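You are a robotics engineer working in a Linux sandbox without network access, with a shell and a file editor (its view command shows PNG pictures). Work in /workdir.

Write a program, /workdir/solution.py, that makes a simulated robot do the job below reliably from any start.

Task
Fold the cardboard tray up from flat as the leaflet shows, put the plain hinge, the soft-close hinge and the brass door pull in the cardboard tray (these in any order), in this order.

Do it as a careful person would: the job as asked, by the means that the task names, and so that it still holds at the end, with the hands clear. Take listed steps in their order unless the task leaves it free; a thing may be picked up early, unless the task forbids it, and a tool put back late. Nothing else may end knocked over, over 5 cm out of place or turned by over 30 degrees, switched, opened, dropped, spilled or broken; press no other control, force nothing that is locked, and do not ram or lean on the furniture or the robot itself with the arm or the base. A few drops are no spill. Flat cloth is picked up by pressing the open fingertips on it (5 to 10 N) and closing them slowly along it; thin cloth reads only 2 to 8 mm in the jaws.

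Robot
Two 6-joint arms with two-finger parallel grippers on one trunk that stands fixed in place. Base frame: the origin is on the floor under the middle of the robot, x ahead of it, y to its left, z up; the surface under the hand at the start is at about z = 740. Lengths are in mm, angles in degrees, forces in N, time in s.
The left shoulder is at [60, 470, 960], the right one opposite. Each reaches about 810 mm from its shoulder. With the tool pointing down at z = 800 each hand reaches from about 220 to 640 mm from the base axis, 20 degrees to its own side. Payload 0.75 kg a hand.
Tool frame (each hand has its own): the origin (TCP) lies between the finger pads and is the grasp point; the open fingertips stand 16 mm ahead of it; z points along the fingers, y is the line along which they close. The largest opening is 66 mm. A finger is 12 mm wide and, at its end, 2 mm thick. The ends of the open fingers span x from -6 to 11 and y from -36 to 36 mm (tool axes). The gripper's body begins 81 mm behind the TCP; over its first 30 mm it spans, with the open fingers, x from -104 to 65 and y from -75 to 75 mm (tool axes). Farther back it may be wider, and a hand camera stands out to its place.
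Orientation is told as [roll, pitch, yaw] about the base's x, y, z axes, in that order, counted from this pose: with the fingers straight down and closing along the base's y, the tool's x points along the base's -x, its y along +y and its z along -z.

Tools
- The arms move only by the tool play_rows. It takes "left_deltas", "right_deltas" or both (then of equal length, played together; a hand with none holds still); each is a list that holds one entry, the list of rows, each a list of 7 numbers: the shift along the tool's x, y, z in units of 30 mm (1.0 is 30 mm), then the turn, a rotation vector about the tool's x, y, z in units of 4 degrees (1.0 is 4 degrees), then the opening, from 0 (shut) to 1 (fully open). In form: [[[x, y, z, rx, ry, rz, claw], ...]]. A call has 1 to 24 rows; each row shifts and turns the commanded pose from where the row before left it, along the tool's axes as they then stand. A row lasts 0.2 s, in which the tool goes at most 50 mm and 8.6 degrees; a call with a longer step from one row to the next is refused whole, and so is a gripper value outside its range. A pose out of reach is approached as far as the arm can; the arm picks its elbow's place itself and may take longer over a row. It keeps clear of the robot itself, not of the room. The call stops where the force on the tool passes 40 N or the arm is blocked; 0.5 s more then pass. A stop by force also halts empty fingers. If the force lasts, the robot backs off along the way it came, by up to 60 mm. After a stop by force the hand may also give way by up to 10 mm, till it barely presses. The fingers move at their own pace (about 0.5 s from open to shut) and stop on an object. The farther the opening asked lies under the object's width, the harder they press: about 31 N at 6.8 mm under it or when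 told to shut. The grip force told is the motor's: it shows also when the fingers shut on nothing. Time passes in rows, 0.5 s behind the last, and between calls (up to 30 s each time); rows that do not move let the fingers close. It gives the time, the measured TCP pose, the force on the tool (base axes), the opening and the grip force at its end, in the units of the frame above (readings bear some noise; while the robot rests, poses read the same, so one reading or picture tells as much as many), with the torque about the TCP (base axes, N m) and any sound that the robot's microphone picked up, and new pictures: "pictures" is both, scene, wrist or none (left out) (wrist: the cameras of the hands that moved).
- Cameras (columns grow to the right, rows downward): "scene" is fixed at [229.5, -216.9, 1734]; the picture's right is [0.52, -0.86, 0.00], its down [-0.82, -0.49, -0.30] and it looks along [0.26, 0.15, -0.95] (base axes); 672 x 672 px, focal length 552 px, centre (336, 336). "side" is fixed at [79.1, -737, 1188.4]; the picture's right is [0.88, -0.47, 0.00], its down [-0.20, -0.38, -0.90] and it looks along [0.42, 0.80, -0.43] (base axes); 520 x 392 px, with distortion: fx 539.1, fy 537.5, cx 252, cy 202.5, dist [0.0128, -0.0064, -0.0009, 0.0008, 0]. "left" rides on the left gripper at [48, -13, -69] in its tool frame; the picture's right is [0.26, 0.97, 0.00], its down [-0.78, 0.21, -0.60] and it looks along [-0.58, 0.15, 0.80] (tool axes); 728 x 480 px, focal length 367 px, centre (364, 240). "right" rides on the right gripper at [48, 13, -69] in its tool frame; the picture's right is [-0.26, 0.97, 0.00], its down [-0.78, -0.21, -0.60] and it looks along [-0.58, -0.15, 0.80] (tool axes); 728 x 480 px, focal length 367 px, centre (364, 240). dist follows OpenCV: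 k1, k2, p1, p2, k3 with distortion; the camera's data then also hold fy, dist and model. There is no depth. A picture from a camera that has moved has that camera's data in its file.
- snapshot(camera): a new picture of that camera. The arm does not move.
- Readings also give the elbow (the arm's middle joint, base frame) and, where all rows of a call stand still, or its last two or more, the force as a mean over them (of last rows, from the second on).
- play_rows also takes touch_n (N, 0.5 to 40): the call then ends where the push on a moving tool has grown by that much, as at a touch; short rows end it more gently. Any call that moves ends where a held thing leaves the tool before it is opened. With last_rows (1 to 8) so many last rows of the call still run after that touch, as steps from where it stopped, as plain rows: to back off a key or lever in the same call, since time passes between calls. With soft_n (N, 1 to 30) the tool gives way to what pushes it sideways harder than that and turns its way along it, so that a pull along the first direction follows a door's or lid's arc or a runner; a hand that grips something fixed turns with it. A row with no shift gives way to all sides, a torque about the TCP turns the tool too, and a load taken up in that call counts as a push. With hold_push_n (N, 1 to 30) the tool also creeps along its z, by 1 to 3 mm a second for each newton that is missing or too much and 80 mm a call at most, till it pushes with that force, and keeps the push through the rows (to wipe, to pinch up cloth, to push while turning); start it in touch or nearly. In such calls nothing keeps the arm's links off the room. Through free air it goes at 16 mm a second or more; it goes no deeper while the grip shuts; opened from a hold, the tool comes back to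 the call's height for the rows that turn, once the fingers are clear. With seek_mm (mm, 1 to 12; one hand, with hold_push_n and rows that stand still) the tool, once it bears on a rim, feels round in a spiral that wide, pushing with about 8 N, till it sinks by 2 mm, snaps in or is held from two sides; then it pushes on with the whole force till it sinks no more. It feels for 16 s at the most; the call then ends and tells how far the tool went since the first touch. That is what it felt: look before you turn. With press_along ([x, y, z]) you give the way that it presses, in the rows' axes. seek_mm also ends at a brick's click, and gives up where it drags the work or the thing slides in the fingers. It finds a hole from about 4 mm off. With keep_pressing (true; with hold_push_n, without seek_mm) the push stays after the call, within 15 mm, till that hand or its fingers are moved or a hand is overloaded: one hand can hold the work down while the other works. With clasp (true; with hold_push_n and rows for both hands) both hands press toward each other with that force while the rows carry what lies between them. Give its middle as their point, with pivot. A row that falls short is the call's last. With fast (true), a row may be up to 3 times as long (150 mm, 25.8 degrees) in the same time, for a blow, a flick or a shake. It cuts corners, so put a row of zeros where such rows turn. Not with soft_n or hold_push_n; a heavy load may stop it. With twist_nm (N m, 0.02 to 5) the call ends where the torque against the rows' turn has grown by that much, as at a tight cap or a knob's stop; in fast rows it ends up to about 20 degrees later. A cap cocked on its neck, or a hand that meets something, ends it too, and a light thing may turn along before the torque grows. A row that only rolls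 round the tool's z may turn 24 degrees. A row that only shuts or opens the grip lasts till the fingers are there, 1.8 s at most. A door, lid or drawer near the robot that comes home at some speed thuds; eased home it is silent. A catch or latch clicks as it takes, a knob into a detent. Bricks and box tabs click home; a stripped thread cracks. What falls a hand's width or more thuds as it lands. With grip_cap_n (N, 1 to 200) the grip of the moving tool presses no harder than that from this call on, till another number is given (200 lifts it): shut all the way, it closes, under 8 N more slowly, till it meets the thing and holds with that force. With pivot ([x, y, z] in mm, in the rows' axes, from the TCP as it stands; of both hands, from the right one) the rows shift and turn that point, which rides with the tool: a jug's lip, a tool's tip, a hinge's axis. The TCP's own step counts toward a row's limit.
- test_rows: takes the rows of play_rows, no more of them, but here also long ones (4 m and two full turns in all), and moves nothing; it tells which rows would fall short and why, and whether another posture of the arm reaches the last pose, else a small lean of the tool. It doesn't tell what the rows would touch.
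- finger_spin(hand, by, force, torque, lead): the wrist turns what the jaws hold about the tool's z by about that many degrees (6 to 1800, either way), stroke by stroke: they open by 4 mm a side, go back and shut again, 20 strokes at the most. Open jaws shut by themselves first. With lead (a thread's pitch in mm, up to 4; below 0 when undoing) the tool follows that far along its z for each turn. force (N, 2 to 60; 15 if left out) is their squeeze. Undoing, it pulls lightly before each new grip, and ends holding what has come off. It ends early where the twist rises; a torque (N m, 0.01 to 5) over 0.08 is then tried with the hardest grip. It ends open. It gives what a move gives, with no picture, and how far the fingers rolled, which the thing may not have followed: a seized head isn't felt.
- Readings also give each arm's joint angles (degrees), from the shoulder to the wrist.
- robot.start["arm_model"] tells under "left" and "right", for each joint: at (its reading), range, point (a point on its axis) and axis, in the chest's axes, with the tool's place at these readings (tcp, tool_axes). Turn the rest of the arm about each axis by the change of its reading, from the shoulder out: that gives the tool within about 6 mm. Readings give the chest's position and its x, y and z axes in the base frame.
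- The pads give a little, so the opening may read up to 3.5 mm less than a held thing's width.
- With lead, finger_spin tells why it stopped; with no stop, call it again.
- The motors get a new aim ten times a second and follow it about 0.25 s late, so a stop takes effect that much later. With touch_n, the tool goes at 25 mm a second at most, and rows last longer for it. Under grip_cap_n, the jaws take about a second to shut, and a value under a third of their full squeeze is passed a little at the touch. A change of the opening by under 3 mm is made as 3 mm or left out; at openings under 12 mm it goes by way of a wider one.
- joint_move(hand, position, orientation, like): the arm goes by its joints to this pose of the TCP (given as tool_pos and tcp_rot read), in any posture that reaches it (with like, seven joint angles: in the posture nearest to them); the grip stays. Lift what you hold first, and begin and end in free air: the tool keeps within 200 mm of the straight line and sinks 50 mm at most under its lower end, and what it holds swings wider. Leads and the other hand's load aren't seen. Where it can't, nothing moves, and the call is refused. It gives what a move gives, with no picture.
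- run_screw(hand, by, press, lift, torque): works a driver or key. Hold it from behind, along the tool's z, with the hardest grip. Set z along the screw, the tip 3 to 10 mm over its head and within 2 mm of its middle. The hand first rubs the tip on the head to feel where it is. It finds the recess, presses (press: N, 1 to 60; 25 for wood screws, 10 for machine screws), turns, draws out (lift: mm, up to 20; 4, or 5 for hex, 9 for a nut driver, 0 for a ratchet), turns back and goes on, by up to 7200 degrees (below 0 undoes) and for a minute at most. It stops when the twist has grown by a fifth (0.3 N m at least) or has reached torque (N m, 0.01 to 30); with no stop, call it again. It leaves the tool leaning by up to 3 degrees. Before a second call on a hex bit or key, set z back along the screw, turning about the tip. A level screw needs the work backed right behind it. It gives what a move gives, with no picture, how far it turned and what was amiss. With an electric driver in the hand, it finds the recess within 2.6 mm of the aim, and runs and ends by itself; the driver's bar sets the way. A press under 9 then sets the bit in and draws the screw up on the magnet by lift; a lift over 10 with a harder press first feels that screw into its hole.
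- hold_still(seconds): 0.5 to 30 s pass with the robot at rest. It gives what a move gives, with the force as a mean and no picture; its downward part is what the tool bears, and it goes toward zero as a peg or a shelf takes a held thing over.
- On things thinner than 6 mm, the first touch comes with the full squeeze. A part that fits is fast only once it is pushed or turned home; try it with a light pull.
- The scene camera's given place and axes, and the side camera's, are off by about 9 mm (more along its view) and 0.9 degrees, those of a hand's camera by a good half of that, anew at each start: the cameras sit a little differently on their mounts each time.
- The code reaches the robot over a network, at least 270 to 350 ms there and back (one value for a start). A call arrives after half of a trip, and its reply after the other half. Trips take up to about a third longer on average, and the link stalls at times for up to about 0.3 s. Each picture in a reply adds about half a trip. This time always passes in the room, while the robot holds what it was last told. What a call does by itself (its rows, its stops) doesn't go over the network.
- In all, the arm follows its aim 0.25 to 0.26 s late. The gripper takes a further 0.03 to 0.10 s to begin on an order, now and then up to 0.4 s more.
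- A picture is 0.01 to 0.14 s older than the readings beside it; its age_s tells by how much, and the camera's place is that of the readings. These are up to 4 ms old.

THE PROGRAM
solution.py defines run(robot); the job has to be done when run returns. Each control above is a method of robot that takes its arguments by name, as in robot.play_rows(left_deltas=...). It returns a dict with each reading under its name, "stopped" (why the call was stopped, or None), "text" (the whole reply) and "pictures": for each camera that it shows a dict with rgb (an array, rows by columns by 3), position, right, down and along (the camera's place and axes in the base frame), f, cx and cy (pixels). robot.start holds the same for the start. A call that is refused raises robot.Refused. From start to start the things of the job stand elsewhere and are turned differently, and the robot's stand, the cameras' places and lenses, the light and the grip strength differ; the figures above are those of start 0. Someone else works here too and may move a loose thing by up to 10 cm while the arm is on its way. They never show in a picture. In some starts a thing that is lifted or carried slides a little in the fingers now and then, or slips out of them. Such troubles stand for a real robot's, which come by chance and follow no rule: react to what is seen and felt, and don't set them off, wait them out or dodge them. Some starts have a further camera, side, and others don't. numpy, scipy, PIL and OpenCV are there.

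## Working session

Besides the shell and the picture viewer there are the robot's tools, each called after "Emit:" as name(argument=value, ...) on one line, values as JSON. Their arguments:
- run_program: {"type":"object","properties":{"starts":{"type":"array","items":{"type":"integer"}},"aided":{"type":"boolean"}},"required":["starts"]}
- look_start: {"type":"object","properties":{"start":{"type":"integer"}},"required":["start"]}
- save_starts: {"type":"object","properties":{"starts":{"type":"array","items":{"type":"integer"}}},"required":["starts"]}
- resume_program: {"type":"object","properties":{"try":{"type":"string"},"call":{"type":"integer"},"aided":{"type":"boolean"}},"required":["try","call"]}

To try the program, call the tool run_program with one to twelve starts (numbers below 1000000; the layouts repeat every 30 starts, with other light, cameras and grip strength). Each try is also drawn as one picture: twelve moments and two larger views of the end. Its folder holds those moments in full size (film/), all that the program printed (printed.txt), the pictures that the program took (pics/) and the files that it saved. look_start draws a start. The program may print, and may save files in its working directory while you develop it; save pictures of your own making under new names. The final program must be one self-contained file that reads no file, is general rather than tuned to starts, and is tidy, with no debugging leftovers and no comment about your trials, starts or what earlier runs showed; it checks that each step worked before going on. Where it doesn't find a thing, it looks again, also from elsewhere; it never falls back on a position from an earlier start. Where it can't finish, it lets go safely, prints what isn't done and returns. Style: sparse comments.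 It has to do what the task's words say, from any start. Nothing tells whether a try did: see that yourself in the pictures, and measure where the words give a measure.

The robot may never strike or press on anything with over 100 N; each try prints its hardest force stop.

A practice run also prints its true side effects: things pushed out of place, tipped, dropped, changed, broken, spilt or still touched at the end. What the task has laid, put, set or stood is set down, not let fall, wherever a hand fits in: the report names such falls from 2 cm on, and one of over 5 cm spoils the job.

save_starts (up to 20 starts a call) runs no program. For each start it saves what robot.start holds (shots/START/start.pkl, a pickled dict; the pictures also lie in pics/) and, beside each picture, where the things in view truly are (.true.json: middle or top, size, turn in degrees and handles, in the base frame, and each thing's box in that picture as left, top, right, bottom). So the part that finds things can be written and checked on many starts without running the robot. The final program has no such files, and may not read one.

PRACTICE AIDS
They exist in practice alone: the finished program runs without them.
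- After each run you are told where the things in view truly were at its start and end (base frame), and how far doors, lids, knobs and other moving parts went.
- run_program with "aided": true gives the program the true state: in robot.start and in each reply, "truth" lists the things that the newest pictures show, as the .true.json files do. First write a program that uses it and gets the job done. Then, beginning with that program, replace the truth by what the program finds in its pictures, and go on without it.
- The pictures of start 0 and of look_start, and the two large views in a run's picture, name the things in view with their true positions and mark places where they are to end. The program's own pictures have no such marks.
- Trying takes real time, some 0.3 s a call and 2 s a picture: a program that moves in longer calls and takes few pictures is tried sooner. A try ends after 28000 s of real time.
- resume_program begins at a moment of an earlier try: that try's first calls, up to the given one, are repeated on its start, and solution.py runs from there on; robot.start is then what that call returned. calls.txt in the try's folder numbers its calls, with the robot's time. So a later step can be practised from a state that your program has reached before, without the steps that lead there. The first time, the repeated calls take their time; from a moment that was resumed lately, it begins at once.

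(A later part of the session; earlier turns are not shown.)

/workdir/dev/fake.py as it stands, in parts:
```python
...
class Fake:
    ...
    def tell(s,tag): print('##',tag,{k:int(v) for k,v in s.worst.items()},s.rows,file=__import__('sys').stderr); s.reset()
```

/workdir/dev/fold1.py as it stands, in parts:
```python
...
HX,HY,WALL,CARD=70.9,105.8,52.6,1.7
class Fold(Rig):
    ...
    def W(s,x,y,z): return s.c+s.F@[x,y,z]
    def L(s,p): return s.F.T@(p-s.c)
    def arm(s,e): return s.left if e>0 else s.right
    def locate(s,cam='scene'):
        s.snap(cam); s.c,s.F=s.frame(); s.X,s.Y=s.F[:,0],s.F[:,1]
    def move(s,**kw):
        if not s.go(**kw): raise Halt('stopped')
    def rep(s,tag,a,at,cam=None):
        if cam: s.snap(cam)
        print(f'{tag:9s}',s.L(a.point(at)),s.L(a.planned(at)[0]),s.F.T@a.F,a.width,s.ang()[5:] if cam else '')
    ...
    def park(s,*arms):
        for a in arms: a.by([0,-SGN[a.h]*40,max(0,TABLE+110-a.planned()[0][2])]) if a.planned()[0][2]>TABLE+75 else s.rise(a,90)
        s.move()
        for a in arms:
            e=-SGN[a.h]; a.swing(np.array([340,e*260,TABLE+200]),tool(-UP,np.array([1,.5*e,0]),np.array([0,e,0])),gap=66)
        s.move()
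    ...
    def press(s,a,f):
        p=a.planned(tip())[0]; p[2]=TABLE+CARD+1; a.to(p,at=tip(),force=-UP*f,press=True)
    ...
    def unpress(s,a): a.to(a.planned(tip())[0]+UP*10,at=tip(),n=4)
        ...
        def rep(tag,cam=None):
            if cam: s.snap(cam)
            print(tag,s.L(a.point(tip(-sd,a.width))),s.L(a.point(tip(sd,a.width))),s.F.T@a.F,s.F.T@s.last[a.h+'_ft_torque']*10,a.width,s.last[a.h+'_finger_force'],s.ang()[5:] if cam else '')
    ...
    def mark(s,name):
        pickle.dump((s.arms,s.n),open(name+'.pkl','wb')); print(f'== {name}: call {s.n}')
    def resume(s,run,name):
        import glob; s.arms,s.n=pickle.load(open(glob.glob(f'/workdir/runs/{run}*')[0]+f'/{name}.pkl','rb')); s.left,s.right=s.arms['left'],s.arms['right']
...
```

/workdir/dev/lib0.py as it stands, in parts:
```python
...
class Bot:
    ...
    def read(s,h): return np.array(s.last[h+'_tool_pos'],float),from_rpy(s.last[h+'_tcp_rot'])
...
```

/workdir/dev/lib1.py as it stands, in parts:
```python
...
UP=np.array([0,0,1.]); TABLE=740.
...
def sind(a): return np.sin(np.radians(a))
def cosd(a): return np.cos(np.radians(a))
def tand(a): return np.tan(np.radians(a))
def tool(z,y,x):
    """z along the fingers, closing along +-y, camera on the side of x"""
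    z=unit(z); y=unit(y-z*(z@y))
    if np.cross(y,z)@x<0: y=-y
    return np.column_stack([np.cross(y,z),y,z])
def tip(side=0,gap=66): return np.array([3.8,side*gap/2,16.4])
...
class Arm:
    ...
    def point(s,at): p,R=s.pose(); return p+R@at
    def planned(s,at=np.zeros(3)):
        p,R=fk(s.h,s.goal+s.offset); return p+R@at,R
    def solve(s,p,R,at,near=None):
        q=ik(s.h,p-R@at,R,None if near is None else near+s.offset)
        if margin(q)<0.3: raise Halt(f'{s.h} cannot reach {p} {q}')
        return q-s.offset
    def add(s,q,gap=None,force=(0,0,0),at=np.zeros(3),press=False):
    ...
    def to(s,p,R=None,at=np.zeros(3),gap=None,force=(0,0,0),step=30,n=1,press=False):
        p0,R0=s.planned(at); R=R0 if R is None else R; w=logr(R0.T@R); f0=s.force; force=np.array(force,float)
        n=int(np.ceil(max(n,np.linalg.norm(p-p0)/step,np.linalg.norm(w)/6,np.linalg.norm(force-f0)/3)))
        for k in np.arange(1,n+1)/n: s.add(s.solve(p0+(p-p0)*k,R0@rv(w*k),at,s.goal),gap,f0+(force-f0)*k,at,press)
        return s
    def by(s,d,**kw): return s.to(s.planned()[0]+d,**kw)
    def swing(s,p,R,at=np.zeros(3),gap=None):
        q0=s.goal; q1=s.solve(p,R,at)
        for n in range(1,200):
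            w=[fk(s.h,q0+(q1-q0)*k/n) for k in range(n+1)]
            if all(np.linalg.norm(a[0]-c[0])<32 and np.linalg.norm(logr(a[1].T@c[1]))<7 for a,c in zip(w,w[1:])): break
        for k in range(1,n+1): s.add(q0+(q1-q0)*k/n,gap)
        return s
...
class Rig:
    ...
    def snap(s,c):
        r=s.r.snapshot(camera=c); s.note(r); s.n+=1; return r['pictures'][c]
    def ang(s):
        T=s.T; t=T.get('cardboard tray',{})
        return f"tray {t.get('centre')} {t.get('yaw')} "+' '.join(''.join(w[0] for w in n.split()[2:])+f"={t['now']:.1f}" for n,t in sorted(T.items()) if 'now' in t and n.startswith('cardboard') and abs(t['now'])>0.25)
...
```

View /workdir/start0/pics/000_scene.png

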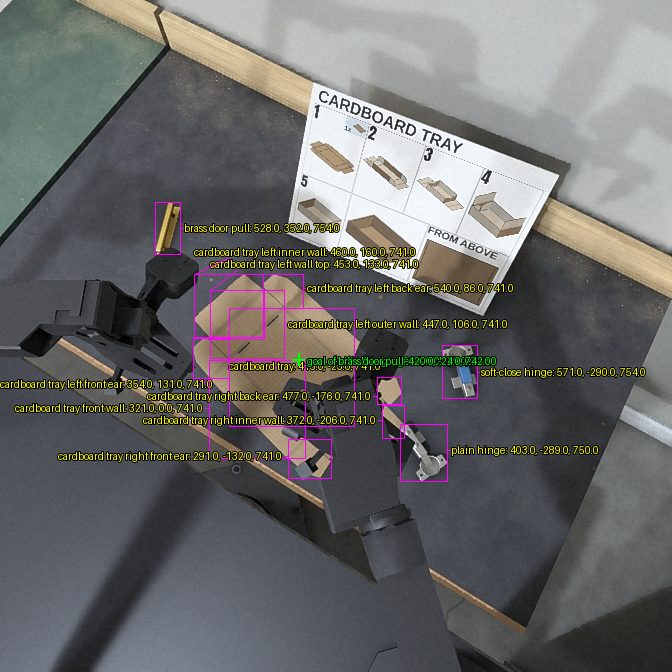

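```bash
cd /workdir; ls runs; ls runs/028_start18 runs/028_start18/film | head -50; cat dev/view.py; cat dev/fake.py dev/f1.py; cat shots/0/pics/*scene.true.json | head -c 3000
```

```text
003_start18
004_start18
005_start1
005_start18
005_start8
006_start18
007_start18
008_start18
009_start18
010_start18
011_start18
012_start18
013_start18
014_start18
015_start1
015_start8
016_start1
017_start18
018_start18
019_start18
020_start18
021_start18
022_start18
023_start18
024_start18
025_start18
026_start18
027_start18
028_start18
runs/028_start18:
calls.txt
film
film.png
pics
printed.txt
ramp-1.pkl
ramp1.pkl
solution.py

runs/028_start18/film:
00_20s.png
01_21s.png
02_33s.png
03_47s.png
04_59s.png
05_71s.png
06_78s.png
07_90s.png
08_104s.png
09_116s.png
10_129s.png
11_136s.png
import sys,glob,os,numpy as np,cv2
from PIL import Image
def last(): return sorted(glob.glob('/workdir/runs/*'))[-1]
def grid(files,cols=3,w=600,out='/workdir/dev/a.png',crop=None):
    ims=[]
    for f in files:
        im=np.array(Image.open(f).convert('RGB'))
        if crop: im=im[crop[1]:crop[3],crop[0]:crop[2]]
        h=int(w*0.72); k=min(w/im.shape[1],h/im.shape[0])
        im=cv2.resize(im,None,fx=k,fy=k,interpolation=cv2.INTER_AREA if k<1 else cv2.INTER_CUBIC)
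        c=np.zeros((h,w,3),'u1'); c[:im.shape[0],:im.shape[1]]=im[:h,:w]
        cv2.putText(c,os.path.basename(f)[:-4],(4,16),0,0.55,(255,255,0),1); ims.append(c)
    while len(ims)%cols: ims.append(ims[0]*0)
    Image.fromarray(np.vstack([np.hstack(ims[i:i+cols]) for i in range(0,len(ims),cols)])).save(out)
if __name__=='__main__':
    d=last() if sys.argv[1]=='-' else glob.glob('/workdir/runs/'+sys.argv[1]+'*')[0]
    cols,w=int(sys.argv[2]),int(sys.argv[3])
    fs=[]
    for pat in sys.argv[4:]: fs+=sorted(glob.glob(d+'/pics/'+pat+'.png')) or sorted(glob.glob(d+'/'+pat+'.png'))
    print(d,[os.path.basename(f) for f in fs]); grid(fs,cols,w)
"""Offline stand-in: follows the commands exactly and reports joint margins and clearances."""
import pickle
from lib1 import *
from scipy.spatial.transform import Rotation as Rot
def rpy(R): return Rot.from_matrix(R@R0.T).as_euler('xyz',degrees=True)
BOX=[((-104,-25,-125),(-55,25,-81)),((-60,-75,-111),(40,75,-81)),((30,-35,-100),(68,35,-60)),((-35,-40,-230),(35,40,-111))]
def cloud():
    P=[]
    for a,b in BOX:
        g=np.stack(np.meshgrid(*[np.linspace(u,v,max(2,int((v-u)/14)+1)) for u,v in zip(a,b)]),-1).reshape(-1,3); P.append(g)
    return np.vstack(P)
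CL=cloud()
def dist(P):
    return np.min([np.linalg.norm(np.maximum(np.maximum(np.array(a)-P,P-np.array(b)),0),axis=1).min() for a,b in BOX])
class Fake:
    def __init__(s,k=18,tray=(405,0,-10)):
        s.start=pickle.load(open(f'/workdir/shots/{k}/start.pkl','rb')); s.state=dict(s.start); s.tray=tray; s.rows=0
        s.pose={h:(np.array(s.start[h+'_tool_pos']),from_rpy(s.start[h+'_tcp_rot'])) for h in SIDES}; s.q={h:np.array(s.start[h+'_joint angles'])[[0,1,3,4,5,6]] for h in SIDES}
        s.start['truth']=s.reply()['truth']; s.reset()
    def reset(s): s.worst=dict(margin=99,hands=999,slab=999,xmax=0,low=999)
    def reply(s):
        r=dict(s.state); r.update(stopped=None,text='',pictures={c:None for c in ('scene','side','left','right')},truth=[dict(name='cardboard tray',centre=[s.tray[0],s.tray[1],741],yaw=s.tray[2]+90)]); return r
    def snapshot(s,**k): return s.reply()
    hold_still=snapshot
    def play_rows(s,**kw):
        R={h:kw[h+'_deltas'][0] for h in SIDES if h+'_deltas' in kw}; w=s.worst
        for i in range(len(list(R.values())[0])):
            s.rows+=1
            for h,rows in R.items():
                r=np.array(rows[i]); p,Q=s.pose[h]; s.pose[h]=p+Q@r[:3]*30,Q@rv(r[3:6]*4); s.q[h]=ik(h,*s.pose[h],s.q[h])
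                s.state.update({h+'_tool_pos':s.pose[h][0],h+'_tcp_rot':rpy(s.pose[h][1]),h+'_joint angles':np.insert(s.q[h],2,0),h+'_finger_gap':max(r[6]*66,57 if kw.get('grip_cap_n',200)<99 or 39<r[6]*66<41 else 0)})
                w['margin']=min(w['margin'],margin(s.q[h]))
            C={h:s.pose[h][0]+CL@s.pose[h][1].T for h in SIDES}
            w['hands']=min(w['hands'],dist((C['left']-s.pose['right'][0])@s.pose['right'][1])); A=np.vstack(list(C.values()))
            w['slab']=min(w['slab'],np.hypot(np.maximum(A[:,0]-190,0),np.maximum(A[:,2]-833,0)).min()); w['xmax']=max(w['xmax'],(A[:,0]-.35*(A[:,2]-740)).max()); w['low']=min(w['low'],A[:,2].min()-740)
        return s.reply()
    def tell(s,tag): print('##',tag,{k:int(v) for k,v in s.worst.items()},s.rows,file=__import__('sys').stderr); s.reset()
from fold1 import *; from fake import *
for tray in [(402,0,-12)]:
    r=Fake(tray=tray); b=Fold(r); b.locate(); b.park(b.left,b.right); r.tell('park')
    for side,e in ((-1,1),(1,-1),(1,1),(-1,-1)):
        a,o=b.ramp(side,e); r.tell('ramp'); b.unpress(o); b.park(a,o)
{"time_s": 0.0, "things": [{"name": "cardboard tray", "centre": [416.0, -23.0, 741.0], "size": [211.0, 142.0, 2.0], "yaw": -103.0, "tilt": 0, "foot_top_z": [740.0, 742.0], "box": [229, 308, 354, 426]}, {"name": "plain hinge", "centre": [403.0, -289.0, 750.0], "size": [100.0, 56.0, 21.0], "yaw": 65.0, "tilt": 0, "foot_top_z": [740.0, 761.0], "box": [400, 424, 447, 481]}, {"name": "cardboard tray inside", "top": [420.0, -24.0, 742.0], "size": [172.0, 116.0], "yaw": -103.0}, {"name": "soft-close hinge", "centre": [571.0, -290.0, 754.0], "size": [100.0, 56.0, 28.0], "yaw": -138.0, "tilt": 0, "foot_top_z": [740.0, 768.0], "box": [442, 345, 477, 398]}, {"name": "brass door pull", "centre": [528.0, 352.0, 754.0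], "size": [120.0, 22.0, 28.0], "yaw": 22.0, "tilt": 0, "foot_top_z": [740.0, 768.0], "box": [155, 202, 180, 254]}, {"name": "cardboard tray left front ear", "centre": [354.0, 131.0, 741.0], "handles": [[365.0, 156.0, 741.0]], "moves": "turns", "axis": [0.97, -0.23, 0.0], "pivot": [345.0, 100.0, 741.0], "now": 0.0, "shut_open": [90.0, 0.0], "box": [193, 338, 229, 378]}, {"name": "cardboard tray front wall", "centre": [321.0, 0.0, 741.0], "moves": "turns", "axis": [0.23, 0.97, 0.0], "pivot": [347.0, -6.0, 741.0], "now": 0.0, "shut_open": [90.0, 0.0], "box": [209, 360, 305, 458]}, {"name": "cardboard tray right front ear", "centre": [291.0, -132.0, 741.0], "handles": [[289.0, -159.0, 741.0]], "moves": "turns", "axis": [-0.97, 0.23, 0.0], "pivot": [297.0, -101.0, 741.0], "now": 0.0, "shut_open": [90.0, 0.0], "box": [288, 439, 331, 478]}, {"name": "cardboard tray right inner wall", "centre": [372.0, -206.0, 741.0], "handles": [[368.0, -223.0, 741.0]], "moves": "turns", "axis": [-0.97, 0.23, 0.0], "pivot": [378.0, -181.0, 741.0], "now": 0.0, "shut_open": [90.0, 0.0], "box": [382, 405, 404, 438]}, {"name": "cardboard tray right wall top", "centre": [379.0, -179.0, 741.0], "moves": "turns", "axis": [-0.97, 0.23, 0.0], "pivot": [379.0, -176.0, 741.0], "now": 0.0, "shut_open": [90.0, 0.0]}, {"name": "cardboard tray right outer wall", "centre": [385.0, -151.0, 741.0], "moves": "turns", "axis": [-0.97, 0.23, 0.0], "pivot": [391.0, -126.0, 741.0], "now": 0.0, "shut_open": [90.0, 0.0]}, {"name": "cardboard tray left outer wall", "centre": [447.0, 106.0, 741.0], "moves": "turns", "axis": [0.97, -0.23, 0.0], "pivot": [441.0, 80.0, 741.0], "now": 0.0, "shut_open": [90.0, 0.0], "box": [210, 290, 284, 358]}, {"name": "cardboard tray left wall top", "centre": [453.0, 133.0, 741.0], "moves":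 "turns", "axis": [0.97, -0.23, 0.0], "pivot": [453.0, 131.0, 741.0], "now": 0.0, "shut_open": [90.0, 0.0], "box": [210, 290, 264, 339]}, {"name": "cardboard tray left inner wall", "centre": [460.0, 160.0, 741.0], "handles": [[464.0, 178.0, 741.0]], "moves": "turns", "axis": [0.97, -0.23, 0.0], "pivot": [454.0, 135.0, 741.0], "now": 0.0, "shut_open": [90.0, 0.0], "box": [194, 274, 263, 337]}, {"name": "cardboard tray right back ear", "centre": [477.0, -176.0, 741.0], "handles": [[
```

```bash
cd /workdir; cat > dev/fold2.py <<'EOF'
from fold1 import *
class Fold2(Fold):
    def hold(s,x,y,e,f=14,lean=30):
        a=s.arm(e); R=tool(-UP-e*s.Y*tand(lean),s.Y,-s.X)
        a.swing(s.W(x,y,110),R,tip(),gap=0); a.to(s.W(x,y,12),at=tip()); s.move(); s.press(a,f); s.move(); return a
    def peel(s,a,o,x,e,length,radius,top,lean=5,push=4,sink=2,tag=''):
        m=s.Y*e; R=tool(-UP-m*tand(lean),s.Y,-s.X); at=tip(np.sign(R[:,1]@m)); E=s.W(x,e*length,0)
        if np.linalg.norm(a.planned(at)[0]-E)>90: a.swing(E+m*4+UP*70,R,at,gap=66)
        else: a.to(E+m*4+UP*25,R,at,gap=66)
        a.to(E+m*4+UP*7,at=at); s.move()
        a.to(E+m*4-UP*sink,at=at,step=3); s.move(learn=False); p0=s.L(a.point(at))
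        a.to(E-UP*sink,at=at,force=-m*push,n=6); o.to(o.planned(tip())[0],at=tip(),force=-UP*14+m*push*.7,press=True,n=6); s.move(); p1=s.L(a.point(at))
        p=a.point(at); p[2]=TABLE; t=-np.degrees(sink/radius)
        while t<top:
            t+=np.degrees(np.interp(t,[0,8,20],[.5,.8,2])/radius); d=m*cosd(t)+UP*sind(t)
            a.add(a.solve(p+(d-m)*radius,R,at,a.goal),None,-d*push*np.interp(t,[20,50],[1,.7]),at)
        s.move(); s.snap(a.h); print(tag,p0,p1,s.L(a.point(at)),s.ang()[5:])
        o.to(o.planned(tip())[0],at=tip(),force=-UP*14,press=True); q=a.point(at); a.to(q+UP*3,at=at,n=3); a.to(E+m*15+UP*(q[2]-TABLE+8),at=at); s.move()
    def roll(s,a,side,e,peak=60,phi=42,skew=25):
        n=s.X*side; m=s.Y*e
        def pose(t):
            u=n*cosd(t)+UP*sind(t); w=UP*cosd(t)-n*sind(t); d=m*cosd(phi)+w*sind(phi)
            return s.W(side*HX,e*103.4,.85)+u*28+d*44,tool(-d*cosd(skew)-u*sind(skew),w*cosd(phi)-m*sind(phi),-s.X if side<0 else s.X),w
        G,R,_=pose(0); low=tip(-np.sign(R[2,1])); P=G+R@(low-tip()); P[2]=TABLE+6
        a.to(P+m*35+UP*30,R,low,gap=66); a.to(P+m*35,at=low); s.move(); a.to(P,at=low,step=10); s.move(); s.rep('in',a,low,a.h)
        for g in (50,34,18,0,0,0): a.to(G,R,tip(),gap=g)
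        s.move(); s.rep('pinch',a,tip(),a.h)
        for t in np.arange(5,peak+1,5):
            G,R,w=pose(t); a.to(G,R,tip(),force=w*1.5)
            if t%20==0: s.move(); s.rep(f'roll {t}',a,tip(),a.h)
        for t in np.arange(peak-5,.58*(peak-14),-5): G,R,w=pose(t); a.to(G,R,tip())
        a.to(G,gap=30,at=tip(),n=3); a.to(G-R[:,2]*45,at=tip()); a.by(UP*30); s.move(); s.rep('free',a,tip(),a.h)
EOF
cat > dev/f1.py <<'EOF'
from fold2 import *; from fake import *
for tray in [(402,0,-12),(409,3,-8),(402,0,0)]:
    r=Fake(tray=tray); b=Fold2(r); b.locate(); b.park(b.left,b.right); r.tell('park')
    for side,e in ((-1,1),(1,-1)):
        a=b.arm(e); o=b.hold(side*55,-e*20,-e); r.tell('hold'); b.peel(a,o,side*90,e,170.3,67,40); r.tell('peel'); b.roll(a,side,e); r.tell('roll'); b.unpress(o); b.park(a,o); r.tell('park')
EOF
cd dev; python3 f1.py >/dev/null
cat > ../solution.py <<'EOF'
import sys,os; sys.path.insert(0,'/workdir/dev')
from fold2 import *
def run(robot):
    b=Fold2(robot); b.resume('023','dragged'); b.locate()
    for side,e in ((-1,1),(1,-1)):
        a=b.arm(e); o=b.hold(side*55,-e*20,-e)
        for lean,push,sink in [(5,4,2),(5,2.5,2),(5,4,0.5),(10,4,2),(5,6,2),(5,4,4)]:
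            b.peel(a,o,side*90,e,170.3,67,13,lean,push,sink,tag=f'{lean} {push} {sink}'); b.locate(a.h)
        b.unpress(o); b.park(a,o); b.locate()
EOF
```

```text
## park {'margin': 40, 'hands': 147, 'slab': 189, 'xmax': 378, 'low': 260} 12
## hold {'margin': 28, 'hands': 155, 'slab': 68, 'xmax': 410, 'low': 35} 34
## peel {'margin': 28, 'hands': 40, 'slab': 64, 'xmax': 422, 'low': 35} 102
## roll {'margin': 27, 'hands': 128, 'slab': 47, 'xmax': 505, 'low': 19} 146
## park {'margin': 29, 'hands': 213, 'slab': 69, 'xmax': 411, 'low': 45} 168
## hold {'margin': 9, 'hands': 177, 'slab': 187, 'xmax': 559, 'low': 25} 187
## peel {'margin': 9, 'hands': 31, 'slab': 181, 'xmax': 559, 'low': 25} 258
## roll {'margin': 10, 'hands': 110, 'slab': 79, 'xmax': 559, 'low': 17} 323
## park {'margin': 10, 'hands': 218, 'slab': 152, 'xmax': 556, 'low': 37} 366
## park {'margin': 40, 'hands': 147, 'slab': 189, 'xmax': 378, 'low': 260} 12
## hold {'margin': 27, 'hands': 155, 'slab': 81, 'xmax': 424, 'low': 35} 33
## peel {'margin': 27, 'hands': 41, 'slab': 64, 'xmax': 424, 'low': 35} 102
## roll {'margin': 28, 'hands': 128, 'slab': 39, 'xmax': 496, 'low': 20} 146
## park {'margin': 28, 'hands': 214, 'slab': 83, 'xmax': 422, 'low': 45} 168
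## hold {'margin': 10, 'hands': 183, 'slab': 186, 'xmax': 561, 'low': 25} 187
## peel {'margin': 10, 'hands': 27, 'slab': 187, 'xmax': 561, 'low': 25} 258
## roll {'margin': 6, 'hands': 109, 'slab': 104, 'xmax': 563, 'low': 17} 322
## park {'margin': 12, 'hands': 218, 'slab': 169, 'xmax': 558, 'low': 38} 364
## park {'margin': 40, 'hands': 147, 'slab': 189, 'xmax': 378, 'low': 260} 12
## hold {'margin': 27, 'hands': 165, 'slab': 86, 'xmax': 430, 'low': 35} 32
## peel {'margin': 27, 'hands': 45, 'slab': 45, 'xmax': 430, 'low': 35} 102
## roll {'margin': 3, 'hands': 128, 'slab': 4, 'xmax': 455, 'low': 20} 146
## park {'margin': 28, 'hands': 215, 'slab': 70, 'xmax': 428, 'low': 45} 170
## hold {'margin': 15, 'hands': 180, 'slab': 183, 'xmax': 541, 'low': 26} 190
## peel {'margin': 15, 'hands': 20, 'slab': 184, 'xmax': 567, 'low': 26} 261
## roll {'margin': 3, 'hands': 108, 'slab': 131, 'xmax': 591, 'low': 17} 325
## park {'margin': 16, 'hands': 217, 'slab': 179, 'xmax': 539, 'low': 39} 366
```

Emit:
resume_program(try="runs/023_start18", call=10, aided=true)

```text
start 18: the program ran to its end; ended at 218 s after 105 calls; force stops 0; side effects: none; picture: runs/029_start18/film.png
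truly, at the start (base frame, mm): cardboard tray middle [444.0, -6.0, 741.0], turned -80.0 degrees; plain hinge middle [343.0, -306.0, 750.0], turned -1.0 degrees; cardboard tray inside top [448.0, -5.0, 742.0], turned -80.0 degrees; soft-close hinge middle [554.0, -272.0, 754.0], turned -169.0 degrees; brass door pull middle [368.0, 429.0, 754.0], turned -5.0 degrees; cardboard tray right front ear middle [374.0, -156.0, 741.0], turned to 0.0 degrees (shut 90.0, open 0.0); cardboard tray right outer wall middle [467.0, -136.0, 741.0], turned to 0.0 degrees (shut 90.0, open 0.0); cardboard tray right wall top middle [472.0, -164.0, 741.0], turned to 0.0 degrees (shut 90.0, open 0.0); cardboard tray left front ear middle [326.0, 110.0, 741.0], turned to 0.0 degrees (shut 90.0, open 0.0); cardboard tray right inner wall middle [477.0, -191.0, 741.0], turned to 0.0 degrees (shut 90.0, open 0.0); cardboard tray left outer wall middle [421.0, 124.0, 741.0], turned to 0.0 degrees (shut 90.0, open 0.0); cardboard tray left wall top middle [416.0, 152.0, 741.0], turned to 0.0 degrees (shut 90.0, open 0.0); cardboard tray front wall middle [349.0, -23.0, 741.0], turned to 0.0 degrees (shut 90.0, open 0.0); cardboard tray left inner wall middle [411.0, 179.0, 741.0], turned to 0.0 degrees (shut 90.0, open 0.0); cardboard tray right back ear middle [562.0, -122.0, 741.0], turned to 0.0 degrees (shut 90.0, open 0.0); cardboard tray left back ear middle [515.0, 144.0, 741.0], turned to 0.0 degrees (shut 90.0, open 0.0)
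truly, at the end (base frame, mm): cardboard tray middle [408.0, 7.0, 741.0], turned -93.0 degrees; plain hinge middle [343.0, -306.0, 750.0], turned -1.0 degrees; cardboard tray inside top [412.0, 7.0, 742.0], turned -93.0 degrees; soft-close hinge middle [554.0, -272.0, 754.0], turned -169.0 degrees; brass door pull middle [368.0, 429.0, 754.0], turned -5.0 degrees; cardboard tray right inner wall middle [398.0, -181.0, 741.0], turned to -0.0 degrees (shut 90.0, open 0.0); cardboard tray left inner wall middle [418.0, 195.0, 741.0], turned to -0.0 degrees (shut 90.0, open 0.0); cardboard tray left front ear middle [320.0, 147.0, 741.0], turned to 0.1 degrees (shut 90.0, open 0.0); cardboard tray right wall top middle [400.0, -153.0, 741.0], turned to 0.2 degrees (shut 90.0, open 0.0); cardboard tray left wall top middle [417.0, 167.0, 741.0], turned to 0.4 degrees (shut 90.0, open 0.0); cardboard tray right front ear middle [305.0, -122.0, 741.0], turned to 0.0 degrees (shut 90.0, open 0.0); cardboard tray left outer wall middle [415.0, 139.0, 741.0], turned to 0.2 degrees (shut 90.0, open 0.0); cardboard tray right outer wall middle [401.0, -124.0, 741.0], turned to 0.0 degrees (shut 90.0, open 0.0); cardboard tray right back ear middle [496.0, -133.0, 741.0], turned to 0.1 degrees (shut 90.0, open 0.0); cardboard tray left back ear middle [511.0, 137.0, 741.0], turned to 0.0 degrees (shut 90.0, open 0.0); cardboard tray front wall middle [311.0, 13.0, 741.0], turned to 0.0 degrees (shut 90.0, open 0.0)
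truly, parts that move: cardboard tray right front ear turns from 90 (shut) to 0 (open) degrees: 0 at the start, 0 to 0 on the way, 0 at the end; cardboard tray right outer wall turns from 90 (shut) to 0 (open) degrees: 0 at the start, 0 to 0.1 on the way, 0 at the end; cardboard tray right wall top turns from 90 (shut) to 0 (open) degrees: 0 at the start, 0 to 0.2 on the way, 0.2 at the end; cardboard tray left front ear turns from 90 (shut) to 0 (open) degrees: 0 at the start, 0 to 11.2 on the way, 0.1 at the end; cardboard tray right inner wall turns from 90 (shut) to 0 (open) degrees: 0 at the start, 0 to 0 on the way, -0 at the end; cardboard tray left outer wall turns from 90 (shut) to 0 (open) degrees: 0 at the start, 0 to 0.2 on the way, 0.2 at the end; cardboard tray left wall top turns from 90 (shut) to 0 (open) degrees: 0 at the start, 0 to 0.5 on the way, 0.4 at the end; cardboard tray front wall turns from 90 (shut) to 0 (open) degrees: 0 at the start, 0 to 0.2 on the way, 0 at the end
5 4 2 [-90.3 172.2   0.4] [-90.3 171.8   0.6] [-92.5 171.   11.3] [409.0, 4.0, 741.0] -98.0 lfe=9.5 lwt=0.5
5 2.5 2 [-91.  174.7   0.6] [-90.7 174.4   0.8] [-96.1 165.   13.3] [409.0, 5.0, 741.0] -98.0 lfe=1.1 lwt=0.5
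5 4 0.5 [-91.6 174.4   0.7] [-92.4 171.3   0.6] [-98.3 169.4  10.7] [407.0, 7.0, 741.0] -97.0 lfe=10.1 lwt=0.5
10 4 2 [-91.6 175.7   0.8] [-90.9 171.8   0.8] [-95.1 169.9  11.1] [407.0, 8.0, 741.0] -96.0 lfe=9.0 lwt=0.5
5 6 2 [-93.  174.3   0.5] [-92.3 171.5   0.5] [-96.5 169.7  13.2] [407.0, 9.0, 741.0] -95.0 lfe=11.2 lwt=0.5
5 4 4 [-90.7 173.7   0.7] [-90.6 173.6   0.5] [-95.1 170.8  10.4] [406.0, 9.0, 741.0] -95.0 lfe=8.6 lwt=0.5
5 4 2 [  86.7 -174.3    1. ] [  88.9 -169.1    0.7] [  91.4 -167.3   12.8] [406.0, 8.0, 741.0] -95.0 lwt=0.4 rbe=10.5
5 2.5 2 [  91.1 -172.9    1. ] [  91.8 -169.1    1. ] [  93.7 -167.3   11.6] [407.0, 8.0, 741.0] -94.0 lwt=0.4 rbe=9.5
5 4 0.5 [  86.  -174.5    0.8] [  86.9 -169.9    0.8] [  82.4 -169.     8.6] [408.0, 8.0, 741.0] -94.0 lwt=0.4 rbe=6.7
10 4 2 [  88.3 -175.2    1. ] [  90.2 -169.4    0.9] [  91.3 -168.8   10.5] [408.0, 7.0, 741.0] -93.0 lwt=0.4 rbe=8.8
5 6 2 [  88.4 -175.6    0.6] [  89.5 -169.9    0.8] [  89.7 -169.5    6.5] [409.0, 7.0, 741.0] -93.0 lwt=0.4 rbe=5.2
5 4 4 [  88.1 -174.     0.8] [  88.9 -169.8    0.7] [  88.7 -169.     9.2] [409.0, 7.0, 741.0] -93.0 lwt=0.4 rbe=7.9
```

```bash
cd /workdir; cat > solution.py <<'EOF'
import sys,os; sys.path.insert(0,'/workdir/dev')
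from fold2 import *
def run(robot):
    b=Fold2(robot); b.resume('023','dragged'); b.locate()
    for side,e in ((-1,1),(1,-1)):
        a=b.arm(e); o=b.hold(side*55,-e*20,-e)
        b.peel(a,o,side*90,e,170.3,67,42,5,4.5,1); b.locate(a.h); print(b.ang())
        b.roll(a,side,e)
        b.unpress(o); b.park(a,o); b.locate(); b.mark(f'set{side}')
EOF
```

```text
(no output)
```

Emit:
resume_program(try="runs/023_start18", call=10, aided=true)

```text
start 18: the program ran to its end; ended at 132 s after 55 calls; force stops 0; side effects: none; picture: runs/030_start18/film.png
truly, at the start (base frame, mm): cardboard tray middle [444.0, -6.0, 741.0], turned -80.0 degrees; plain hinge middle [343.0, -306.0, 750.0], turned -1.0 degrees; cardboard tray inside top [448.0, -5.0, 742.0], turned -80.0 degrees; soft-close hinge middle [554.0, -272.0, 754.0], turned -169.0 degrees; brass door pull middle [368.0, 429.0, 754.0], turned -5.0 degrees; cardboard tray right front ear middle [374.0, -156.0, 741.0], turned to 0.0 degrees (shut 90.0, open 0.0); cardboard tray right outer wall middle [467.0, -136.0, 741.0], turned to 0.0 degrees (shut 90.0, open 0.0); cardboard tray right wall top middle [472.0, -164.0, 741.0], turned to 0.0 degrees (shut 90.0, open 0.0); cardboard tray left front ear middle [326.0, 110.0, 741.0], turned to 0.0 degrees (shut 90.0, open 0.0); cardboard tray right inner wall middle [477.0, -191.0, 741.0], turned to 0.0 degrees (shut 90.0, open 0.0); cardboard tray left outer wall middle [421.0, 124.0, 741.0], turned to 0.0 degrees (shut 90.0, open 0.0); cardboard tray left wall top middle [416.0, 152.0, 741.0], turned to 0.0 degrees (shut 90.0, open 0.0); cardboard tray front wall middle [349.0, -23.0, 741.0], turned to 0.0 degrees (shut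 90.0, open 0.0); cardboard tray left inner wall middle [411.0, 179.0, 741.0], turned to 0.0 degrees (shut 90.0, open 0.0); cardboard tray right back ear middle [562.0, -122.0, 741.0], turned to 0.0 degrees (shut 90.0, open 0.0); cardboard tray left back ear middle [515.0, 144.0, 741.0], turned to 0.0 degrees (shut 90.0, open 0.0)
truly, at the end (base frame, mm): cardboard tray middle [405.0, 4.0, 741.0], turned -100.0 degrees; plain hinge middle [343.0, -306.0, 750.0], turned -1.0 degrees; cardboard tray inside top [409.0, 3.0, 742.0], turned -100.0 degrees; soft-close hinge middle [554.0, -272.0, 754.0], turned -169.0 degrees; brass door pull middle [368.0, 429.0, 754.0], turned -5.0 degrees; cardboard tray left front ear middle [343.0, 150.0, 762.0], turned to 20.6 degrees (shut 90.0, open 0.0); cardboard tray right inner wall middle [372.0, -181.0, 741.0], turned to -0.0 degrees (shut 90.0, open 0.0); cardboard tray right wall top middle [377.0, -154.0, 741.0], turned to 0.2 degrees (shut 90.0, open 0.0); cardboard tray left inner wall middle [439.0, 189.0, 741.0], turned to -0.0 degrees (shut 90.0, open 0.0); cardboard tray right outer wall middle [382.0, -126.0, 741.0], turned to 0.0 degrees (shut 90.0, open 0.0); cardboard tray right front ear middle [290.0, -113.0, 753.0], turned to 0.0 degrees (shut 90.0, open 0.0); cardboard tray left wall top middle [434.0, 162.0, 741.0], turned to 0.5 degrees (shut 90.0, open 0.0); cardboard tray right back ear middle [468.0, -142.0, 762.0], turned to 20.7 degrees (shut 90.0, open 0.0); cardboard tray left outer wall middle [429.0, 134.0, 741.0], turned to 0.0 degrees (shut 90.0, open 0.0); cardboard tray left back ear middle [520.0, 121.0, 752.0], turned to 0.1 degrees (shut 90.0, open 0.0); cardboard tray front wall middle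 [313.0, 20.0, 753.0], turned to 28.5 degrees (shut 90.0, open 0.0)
truly, parts that move: cardboard tray right front ear turns from 90 (shut) to 0 (open) degrees: 0 at the start, 0 to 0 on the way, 0 at the end; cardboard tray right outer wall turns from 90 (shut) to 0 (open) degrees: 0 at the start, 0 to 0.1 on the way, 0 at the end; cardboard tray right wall top turns from 90 (shut) to 0 (open) degrees: 0 at the start, 0 to 0.2 on the way, 0.2 at the end; cardboard tray left front ear turns from 90 (shut) to 0 (open) degrees: 0 at the start, 0 to 42.6 on the way, 20.6 at the end; cardboard tray right inner wall turns from 90 (shut) to 0 (open) degrees: 0 at the start, 0 to 0 on the way, -0 at the end; cardboard tray left outer wall turns from 90 (shut) to 0 (open) degrees: 0 at the start, 0 to 0 on the way, 0 at the end; cardboard tray left wall top turns from 90 (shut) to 0 (open) degrees: 0 at the start, 0 to 0.5 on the way, 0.5 at the end; cardboard tray front wall turns from 90 (shut) to 0 (open) degrees: 0 at the start, 0 to 60.8 on the way, 28.5 at the end
 [-89.9 171.9   0.3] [-89.9 171.4   0.6] [-90.3 154.8  44.8] [409.0, 3.0, 741.0] -98.0 lfe=42.3 lwt=0.5
tray [409.0, 3.0, 741.0] -98.0 lfe=17.5 lwt=0.5
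in        [-98.6 158.3   7. ] [-98.9 158.2   6. ] [-3.3  3.9  4.1] 65.9 [409.0, 3.0, 741.0] -98.0 lfe=17.5 lwt=0.5
pinch     [-97.3 136.8  29.4] [-98.9 136.1  30.3] [-3.8  4.7  3.6] 0.7 [409.0, 3.0, 741.0] -98.0 lfe=41.7 lwt=0.5
roll 20   [-86.1 135.7  38.2] [-87.1 136.1  38.1] [-7.3  2.5  0.7] 0.7 [409.0, 3.0, 741.0] -98.0 fw=19.9 lfe=42.6 lwt=0.5
roll 40   [-72.4 135.8  41.6] [-73.4 136.1  41.4] [-9.7  4.3  2.1] 0.7 [409.0, 3.0, 741.0] -98.0 fw=40.3 lfe=41.5 lwt=0.5
roll 60   [-58.  135.6  40.3] [-59.4 136.1  39.8] [-10.4   4.    3.5] 0.7 [410.0, 3.0, 741.0] -98.0 fw=60.8 lfe=40.9 lwt=0.5
free      [-83.9 163.7 104.4] [-83.3 166.4 103.5] [ 1.8 -0.3 -5.1] 30.0 [410.0, 3.0, 741.0] -98.0 fw=28.5 lfe=20.6 lwt=0.5
== set-1: call 37
 [  90.4 -176.5    0.8] [  89.8 -169.7    1. ] [  89.7 -156.4   41. ] [409.0, 3.0, 741.0] -98.0 fw=28.5 lfe=20.6 lwt=0.5 rbe=37.6
tray [409.0, 3.0, 741.0] -98.0 fw=28.5 lfe=20.6 lwt=0.5 rbe=14.4
in        [  97.9 -156.     5.9] [  98.9 -158.2    6. ] [-10.2  -4.5   4.2] 65.9 [409.0, 3.0, 741.0] -98.0 fw=28.5 lfe=20.6 lwt=0.5 rbe=14.4
pinch     [ 102.3 -135.1   30.1] [  98.9 -136.1   30.3] [5.1 1.1 1.8] 0.7 [409.0, 3.0, 741.0] -98.0 fw=28.5 lfe=20.6 lwt=0.5 rbe=40.9
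roll 20   [  86.7 -137.1   38.4] [  87.1 -136.1   38.1] [12.9  8.7 -9.4] 0.7 [407.0, 3.0, 741.0] -99.0 bw=18.4 fw=28.5 lfe=20.6 lwt=0.5 rbe=41.7
roll 40   [  71.8 -138.3   42.8] [  73.4 -136.1   41.4] [ 9.4  6.7 -8.1] 0.7 [407.0, 3.0, 741.0] -100.0 bw=38.2 fw=28.5 lfe=20.6 lwt=0.5 rbe=41.3
roll 60   [  55.9 -138.7   42.1] [  59.4 -136.1   39.8] [10.5  8.2 -7.8] 0.7 [406.0, 3.0, 741.0] -100.0 bw=58.6 fw=28.5 lfe=20.6 lwt=0.5 rbe=40.3
free      [  79.9 -172.3  102.5] [  83.3 -166.4  103.5] [-0.1 -0.3 -5.1] 30.0 [406.0, 3.0, 741.0] -100.0 bw=27.8 fw=28.5 lfe=20.6 lwt=0.5 rbe=20.7
== set1: call 65
```

```bash
cd /workdir; cat >> dev/fold2.py <<'EOF'
    def wall(s,side,e,peak=148,wait=8,lean=18):
        a=s.arm(e); n=s.X*side; y=e*65
        R=tool(-UP-n*tand(lean)-e*s.Y*tand(20 if side>0 else 10),s.X,s.Y*e); at=tip(np.sign(R[:,1]@n))
        pt=lambda u,z:s.W(side*(HX+u),y,z)
        a.swing(pt(60,75),R,at,gap=66); s.move()
        o=s.hold(-side*20,-e*70,-e,lean=20)
        a.to(pt(58,12),at=at); s.move()
        def arc(t):
            k=12; f=lean+5
            if t<90-f: u,z=WALL*cosd(t)-k*sind(f),WALL*sind(t)-k*cosd(f)
            else: u,z=(WALL-k)*cosd(t),(WALL-k)*sind(t)
            out=n*sind(t)-UP*cosd(t)
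            return pt(u,z+.85)+out*.85,-out*1.6*np.interp(t,[26,40],[0,1])
        for t in np.linspace(26,peak,21):
            p,f=arc(t); a.to(p,at=at,force=f,step=8)
            if s.verbose and min(abs(t-v) for v in (50,87,105,124))<3: s.move(); s.rep(f'arc {t:.0f}',a,at,a.h)
        s.move(); s.rep('peak',a,at,a.h)
        s.r.hold_still(seconds=wait); s.n+=1; s.rep('held',a,at,a.h)
        for t in np.linspace(peak,70,6): a.to(arc(t)[0],at=at)
        a.by(UP*60); s.unpress(o); s.move(); s.rep('free',a,at,a.h); s.park(a,o)
EOF
python3 - <<'EOF'
import re
p='/workdir/dev/fake.py'; t=open(p).read()
t=t.replace("xmax=0,low=999)","xmax=0,low=999,over=999)").replace("w['low']=min(w['low'],A[:,2].min()-740)","w['low']=min(w['low'],A[:,2].min()-740)\n            B=(A-[s.tray[0],s.tray[1],740])@Rz(s.tray[2]); B=B[(np.abs(np.abs(B[:,0])-71)<12)&(np.abs(B[:,1])<175)]\n            if len(B): w['over']=min(w['over'],B[:,2].min())")
open(p,'w').write(t)
EOF
cat > dev/f1.py <<'EOF'
from fold2 import *; from fake import *
for tray in [(402,0,-12),(409,3,-8)]:
    r=Fake(tray=tray); b=Fold2(r); b.locate(); b.park(b.left,b.right); r.tell('park')
    for side,e in ((-1,1),(1,-1)):
        b.wall(side,e); r.tell('wall')
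    for e in (1,-1):
      o=b.hold(0,-e*50,-e,lean=20)
      for side in (-1,1): b.ear(side,e); r.tell('ear')
      b.unpress(o); b.park(b.left,b.right); r.tell('park')
EOF
cd dev; python3 f1.py >/dev/null
cat > ../solution.py <<'EOF'
import sys,os; sys.path.insert(0,'/workdir/dev')
from fold2 import *
def run(robot):
    b=Fold2(robot); b.resume('030','set1'); b.locate()
    for side,e in ((-1,1),(1,-1)):
        b.wall(side,e); b.locate(); b.mark(f'wall{side}')
EOF
```

```text
## park {'margin': 40, 'hands': 147, 'slab': 189, 'xmax': 378, 'low': 260, 'over': 282} 12
## wall {'margin': 27, 'hands': 25, 'slab': 19, 'xmax': 476, 'low': 47, 'over': 60} 88
## wall {'margin': 12, 'hands': 44, 'slab': 139, 'xmax': 550, 'low': 47, 'over': 47} 160
## ear {'margin': 26, 'hands': 34, 'slab': 58, 'xmax': 461, 'low': 47, 'over': 47} 214
## ear {'margin': 8, 'hands': 32, 'slab': 120, 'xmax': 589, 'low': 47, 'over': 47} 248
## park {'margin': 27, 'hands': 98, 'slab': 122, 'xmax': 514, 'low': 57, 'over': 57} 268
## ear {'margin': 20, 'hands': 35, 'slab': 10, 'xmax': 504, 'low': 45, 'over': 46} 318
## ear {'margin': 26, 'hands': 33, 'slab': 97, 'xmax': 517, 'low': 45, 'over': 46} 350
## park {'margin': 21, 'hands': 101, 'slab': 157, 'xmax': 501, 'low': 57, 'over': 57} 367
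## park {'margin': 40, 'hands': 147, 'slab': 189, 'xmax': 378, 'low': 260, 'over': 282} 12
## wall {'margin': 25, 'hands': 25, 'slab': 23, 'xmax': 490, 'low': 47, 'over': 59} 87
## wall {'margin': 6, 'hands': 46, 'slab': 140, 'xmax': 562, 'low': 47, 'over': 48} 160
## ear {'margin': 24, 'hands': 34, 'slab': 55, 'xmax': 474, 'low': 46, 'over': 46} 213
## ear {'margin': 11, 'hands': 32, 'slab': 135, 'xmax': 584, 'low': 46, 'over': 46} 246
## park {'margin': 25, 'hands': 99, 'slab': 137, 'xmax': 510, 'low': 57, 'over': 57} 265
## ear {'margin': 21, 'hands': 35, 'slab': 11, 'xmax': 504, 'low': 46, 'over': 46} 316
## ear {'margin': 23, 'hands': 33, 'slab': 111, 'xmax': 534, 'low': 46, 'over': 46} 348
## park {'margin': 22, 'hands': 101, 'slab': 159, 'xmax': 502, 'low': 57, 'over': 57} 365
```

Emit:
resume_program(try="runs/030_start18", call=65, aided=true)

```text
start 18: the program ran to its end; ended at 209 s after 43 calls; force stops 0; side effects: none; picture: runs/031_start18/film.png
truly, at the start (base frame, mm): cardboard tray middle [444.0, -6.0, 741.0], turned -80.0 degrees; plain hinge middle [343.0, -306.0, 750.0], turned -1.0 degrees; cardboard tray inside top [448.0, -5.0, 742.0], turned -80.0 degrees; soft-close hinge middle [554.0, -272.0, 754.0], turned -169.0 degrees; brass door pull middle [368.0, 429.0, 754.0], turned -5.0 degrees; cardboard tray right front ear middle [374.0, -156.0, 741.0], turned to 0.0 degrees (shut 90.0, open 0.0); cardboard tray right outer wall middle [467.0, -136.0, 741.0], turned to 0.0 degrees (shut 90.0, open 0.0); cardboard tray right wall top middle [472.0, -164.0, 741.0], turned to 0.0 degrees (shut 90.0, open 0.0); cardboard tray left front ear middle [326.0, 110.0, 741.0], turned to 0.0 degrees (shut 90.0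, open 0.0); cardboard tray right inner wall middle [477.0, -191.0, 741.0], turned to 0.0 degrees (shut 90.0, open 0.0); cardboard tray left outer wall middle [421.0, 124.0, 741.0], turned to 0.0 degrees (shut 90.0, open 0.0); cardboard tray left wall top middle [416.0, 152.0, 741.0], turned to 0.0 degrees (shut 90.0, open 0.0); cardboard tray front wall middle [349.0, -23.0, 741.0], turned to 0.0 degrees (shut 90.0, open 0.0); cardboard tray left inner wall middle [411.0, 179.0, 741.0], turned to 0.0 degrees (shut 90.0, open 0.0); cardboard tray right back ear middle [562.0, -122.0, 741.0], turned to 0.0 degrees (shut 90.0, open 0.0); cardboard tray left back ear middle [515.0, 144.0, 741.0], turned to 0.0 degrees (shut 90.0, open 0.0)
truly, at the end (base frame, mm): cardboard tray middle [389.0, 11.0, 741.0], turned -112.0 degrees; plain hinge middle [343.0, -306.0, 750.0], turned -1.0 degrees; cardboard tray inside top [392.0, 9.0, 742.0], turned -112.0 degrees; soft-close hinge middle [554.0, -272.0, 754.0], turned -169.0 degrees; brass door pull middle [368.0, 429.0, 754.0], turned -5.0 degrees; cardboard tray left front ear middle [370.0, 164.0, 765.0], turned to -1.8 degrees (shut 90.0, open 0.0); cardboard tray right inner wall middle [318.0, -164.0, 741.0], turned to 0.6 degrees (shut 90.0, open 0.0); cardboard tray right back ear middle [409.0, -141.0, 767.0], turned to 19.7 degrees (shut 90.0, open 0.0); cardboard tray right wall top middle [329.0, -138.0, 741.0], turned to 0.4 degrees (shut 90.0, open 0.0); cardboard tray left inner wall middle [459.0, 185.0, 741.0], turned to 0.1 degrees (shut 90.0, open 0.0); cardboard tray right outer wall middle [339.0, -112.0, 741.0], turned to -0.0 degrees (shut 90.0, open 0.0); cardboard tray left wall top middle [448.0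, 159.0, 741.0], turned to -0.1 degrees (shut 90.0, open 0.0); cardboard tray right front ear middle [270.0, -87.0, 765.0], turned to -0.5 degrees (shut 90.0, open 0.0); cardboard tray left outer wall middle [438.0, 133.0, 741.0], turned to 0.1 degrees (shut 90.0, open 0.0); cardboard tray front wall middle [320.0, 38.0, 767.0], turned to 84.3 degrees (shut 90.0, open 0.0); cardboard tray left back ear middle [518.0, 104.0, 761.0], turned to 0.1 degrees (shut 90.0, open 0.0)
truly, parts that move: cardboard tray right front ear turns from 90 (shut) to 0 (open) degrees: 0 at the start, -10.8 to 0 on the way, -0.5 at the end; cardboard tray right outer wall turns from 90 (shut) to 0 (open) degrees: 0 at the start, -0.9 to 1.4 on the way, -0 at the end; cardboard tray right wall top turns from 90 (shut) to 0 (open) degrees: 0 at the start, 0 to 1.1 on the way, 0.4 at the end; cardboard tray left front ear turns from 90 (shut) to 0 (open) degrees: 0 at the start, -13 to 42.6 on the way, -1.8 at the end; cardboard tray right inner wall turns from 90 (shut) to 0 (open) degrees: 0 at the start, 0 to 0.6 on the way, 0.6 at the end; cardboard tray left outer wall turns from 90 (shut) to 0 (open) degrees: 0 at the start, -6.7 to 0.3 on the way, 0.1 at the end; cardboard tray left wall top turns from 90 (shut) to 0 (open) degrees: 0 at the start, -0.1 to 2.7 on the way, -0.1 at the end; cardboard tray front wall turns from 90 (shut) to 0 (open) degrees: 0 at the start, 0 to 143 on the way, 84.3 at the end
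arc 50    [-100.3   65.    27.7] [-100.4   65.    29.8] [-2.8  0.3 -6.7] 65.9 [406.0, 5.0, 741.0] -100.0 bw=27.7 fw=48.8 lfe=20.6 lwt=0.5 rbe=20.7
arc 87    [-75.7  65.6  39.4] [-73.9  65.   41.3] [-10.3   7.7   3. ] 65.9 [408.0, 5.0, 741.0] -101.0 bw=27.7 fw=77.6 lfe=20.5 lwt=0.5 rbe=20.7
arc 105   [-63.2  64.3  39.4] [-61.   65.   40.2] [-12.6   7.5   5.9] 65.9 [408.0, 5.0, 741.0] -101.0 bw=27.7 fw=95.1 lfe=20.5 liw=0.3 low=-0.4 rbe=20.7
arc 124   [-54.2  61.3  36.8] [-49.1  65.   35.1] [-15.5  10.1  12. ] 65.9 [409.0, 5.0, 743.0] -101.0 bw=27.7 fw=110.3 lfe=20.6 liw=2.9 low=-6.7 lwt=2.7 rbe=20.7 rfe=-0.3 row=1.4 rwt=0.5
peak      [-38.5  61.2  23. ] [-36.9  65.   23.1] [-12.1   8.3   8.6] 65.9 [410.0, 5.0, 741.0] -102.0 bw=27.6 fw=141.0 lfe=-5.5 rbe=20.7 rfe=-5.9 row=0.6 rwt=1.1
held      [-38.5  61.2  23. ] [-36.9  65.   23.1] [-12.1   8.3   8.6] 65.9 [411.0, 5.0, 741.0] -102.0 bw=27.6 fw=143.0 lfe=-13.0 rbe=20.7 rfe=-10.8 row=0.6 rwt=1.1
free      [-86.4  61.7  95.3] [-85.6  65.   98.7] [-0.4  0.3 -4.9] 65.9 [411.0, 5.0, 741.0] -102.0 bw=27.6 fw=84.8 lfe=-1.8 rbe=20.7 rfe=-0.5 row=0.5 rwt=1.1
== wall-1: call 87
arc 50    [ 96.8 -65.4  26. ] [100.4 -65.   29.8] [14.  12.3 -6. ] 65.9 [411.0, 5.0, 741.0] -102.0 bw=53.8 fw=84.7 lfe=-1.8 rbe=20.7 rfe=-0.5 row=0.5 rwt=1.1
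arc 87    [ 73.4 -69.1  35.3] [ 73.9 -65.   41.3] [13.2 12.3 -6.3] 65.9 [408.0, 4.0, 741.0] -104.0 bw=80.7 fw=84.7 lfe=-1.8 rbe=20.7 rfe=-0.5 row=0.5 rwt=1.1
arc 105   [ 64.1 -70.   36. ] [ 61.  -65.   40.2] [13.1 10.9 -5.2] 65.9 [407.0, 3.0, 741.0] -104.0 bw=93.9 fw=84.7 lfe=-1.8 rbe=20.6 rfe=-0.5 rwt=0.3
arc 124   [ 61.5 -71.6  36. ] [ 49.1 -65.   35.1] [12.6  9.2 -1.7] 65.9 [406.0, 3.0, 741.0] -105.0 bw=94.8 fw=84.7 lfe=-1.8 rbe=20.5 rfe=-0.5 row=-0.3
peak      [ 60.4 -72.7  32.1] [ 36.9 -65.   23.1] [10.3  4.6  3.3] 65.9 [406.0, 3.0, 741.0] -105.0 bw=96.3 fw=84.7 lfe=-1.8 low=0.3 rbe=20.4 rfe=-0.5 row=-0.9 rwt=0.4
held      [ 60.4 -72.7  32.1] [ 36.9 -65.   23.1] [10.3  4.6  3.3] 65.9 [405.0, 3.0, 741.0] -106.0 bw=96.4 fw=84.7 lfe=-1.8 low=0.3 rbe=19.8 rfe=-0.5 row=-0.8 rwt=0.4
free      [ 88.  -68.4  92.7] [ 85.6 -65.   98.7] [-0.1  0.5 -5.5] 65.9 [389.0, 11.0, 741.0] -112.0 bw=55.8 fw=84.3 lfe=-1.8 rbe=19.7 rfe=-0.5 riw=0.6 rwt=0.4
== wall1: call 108
```

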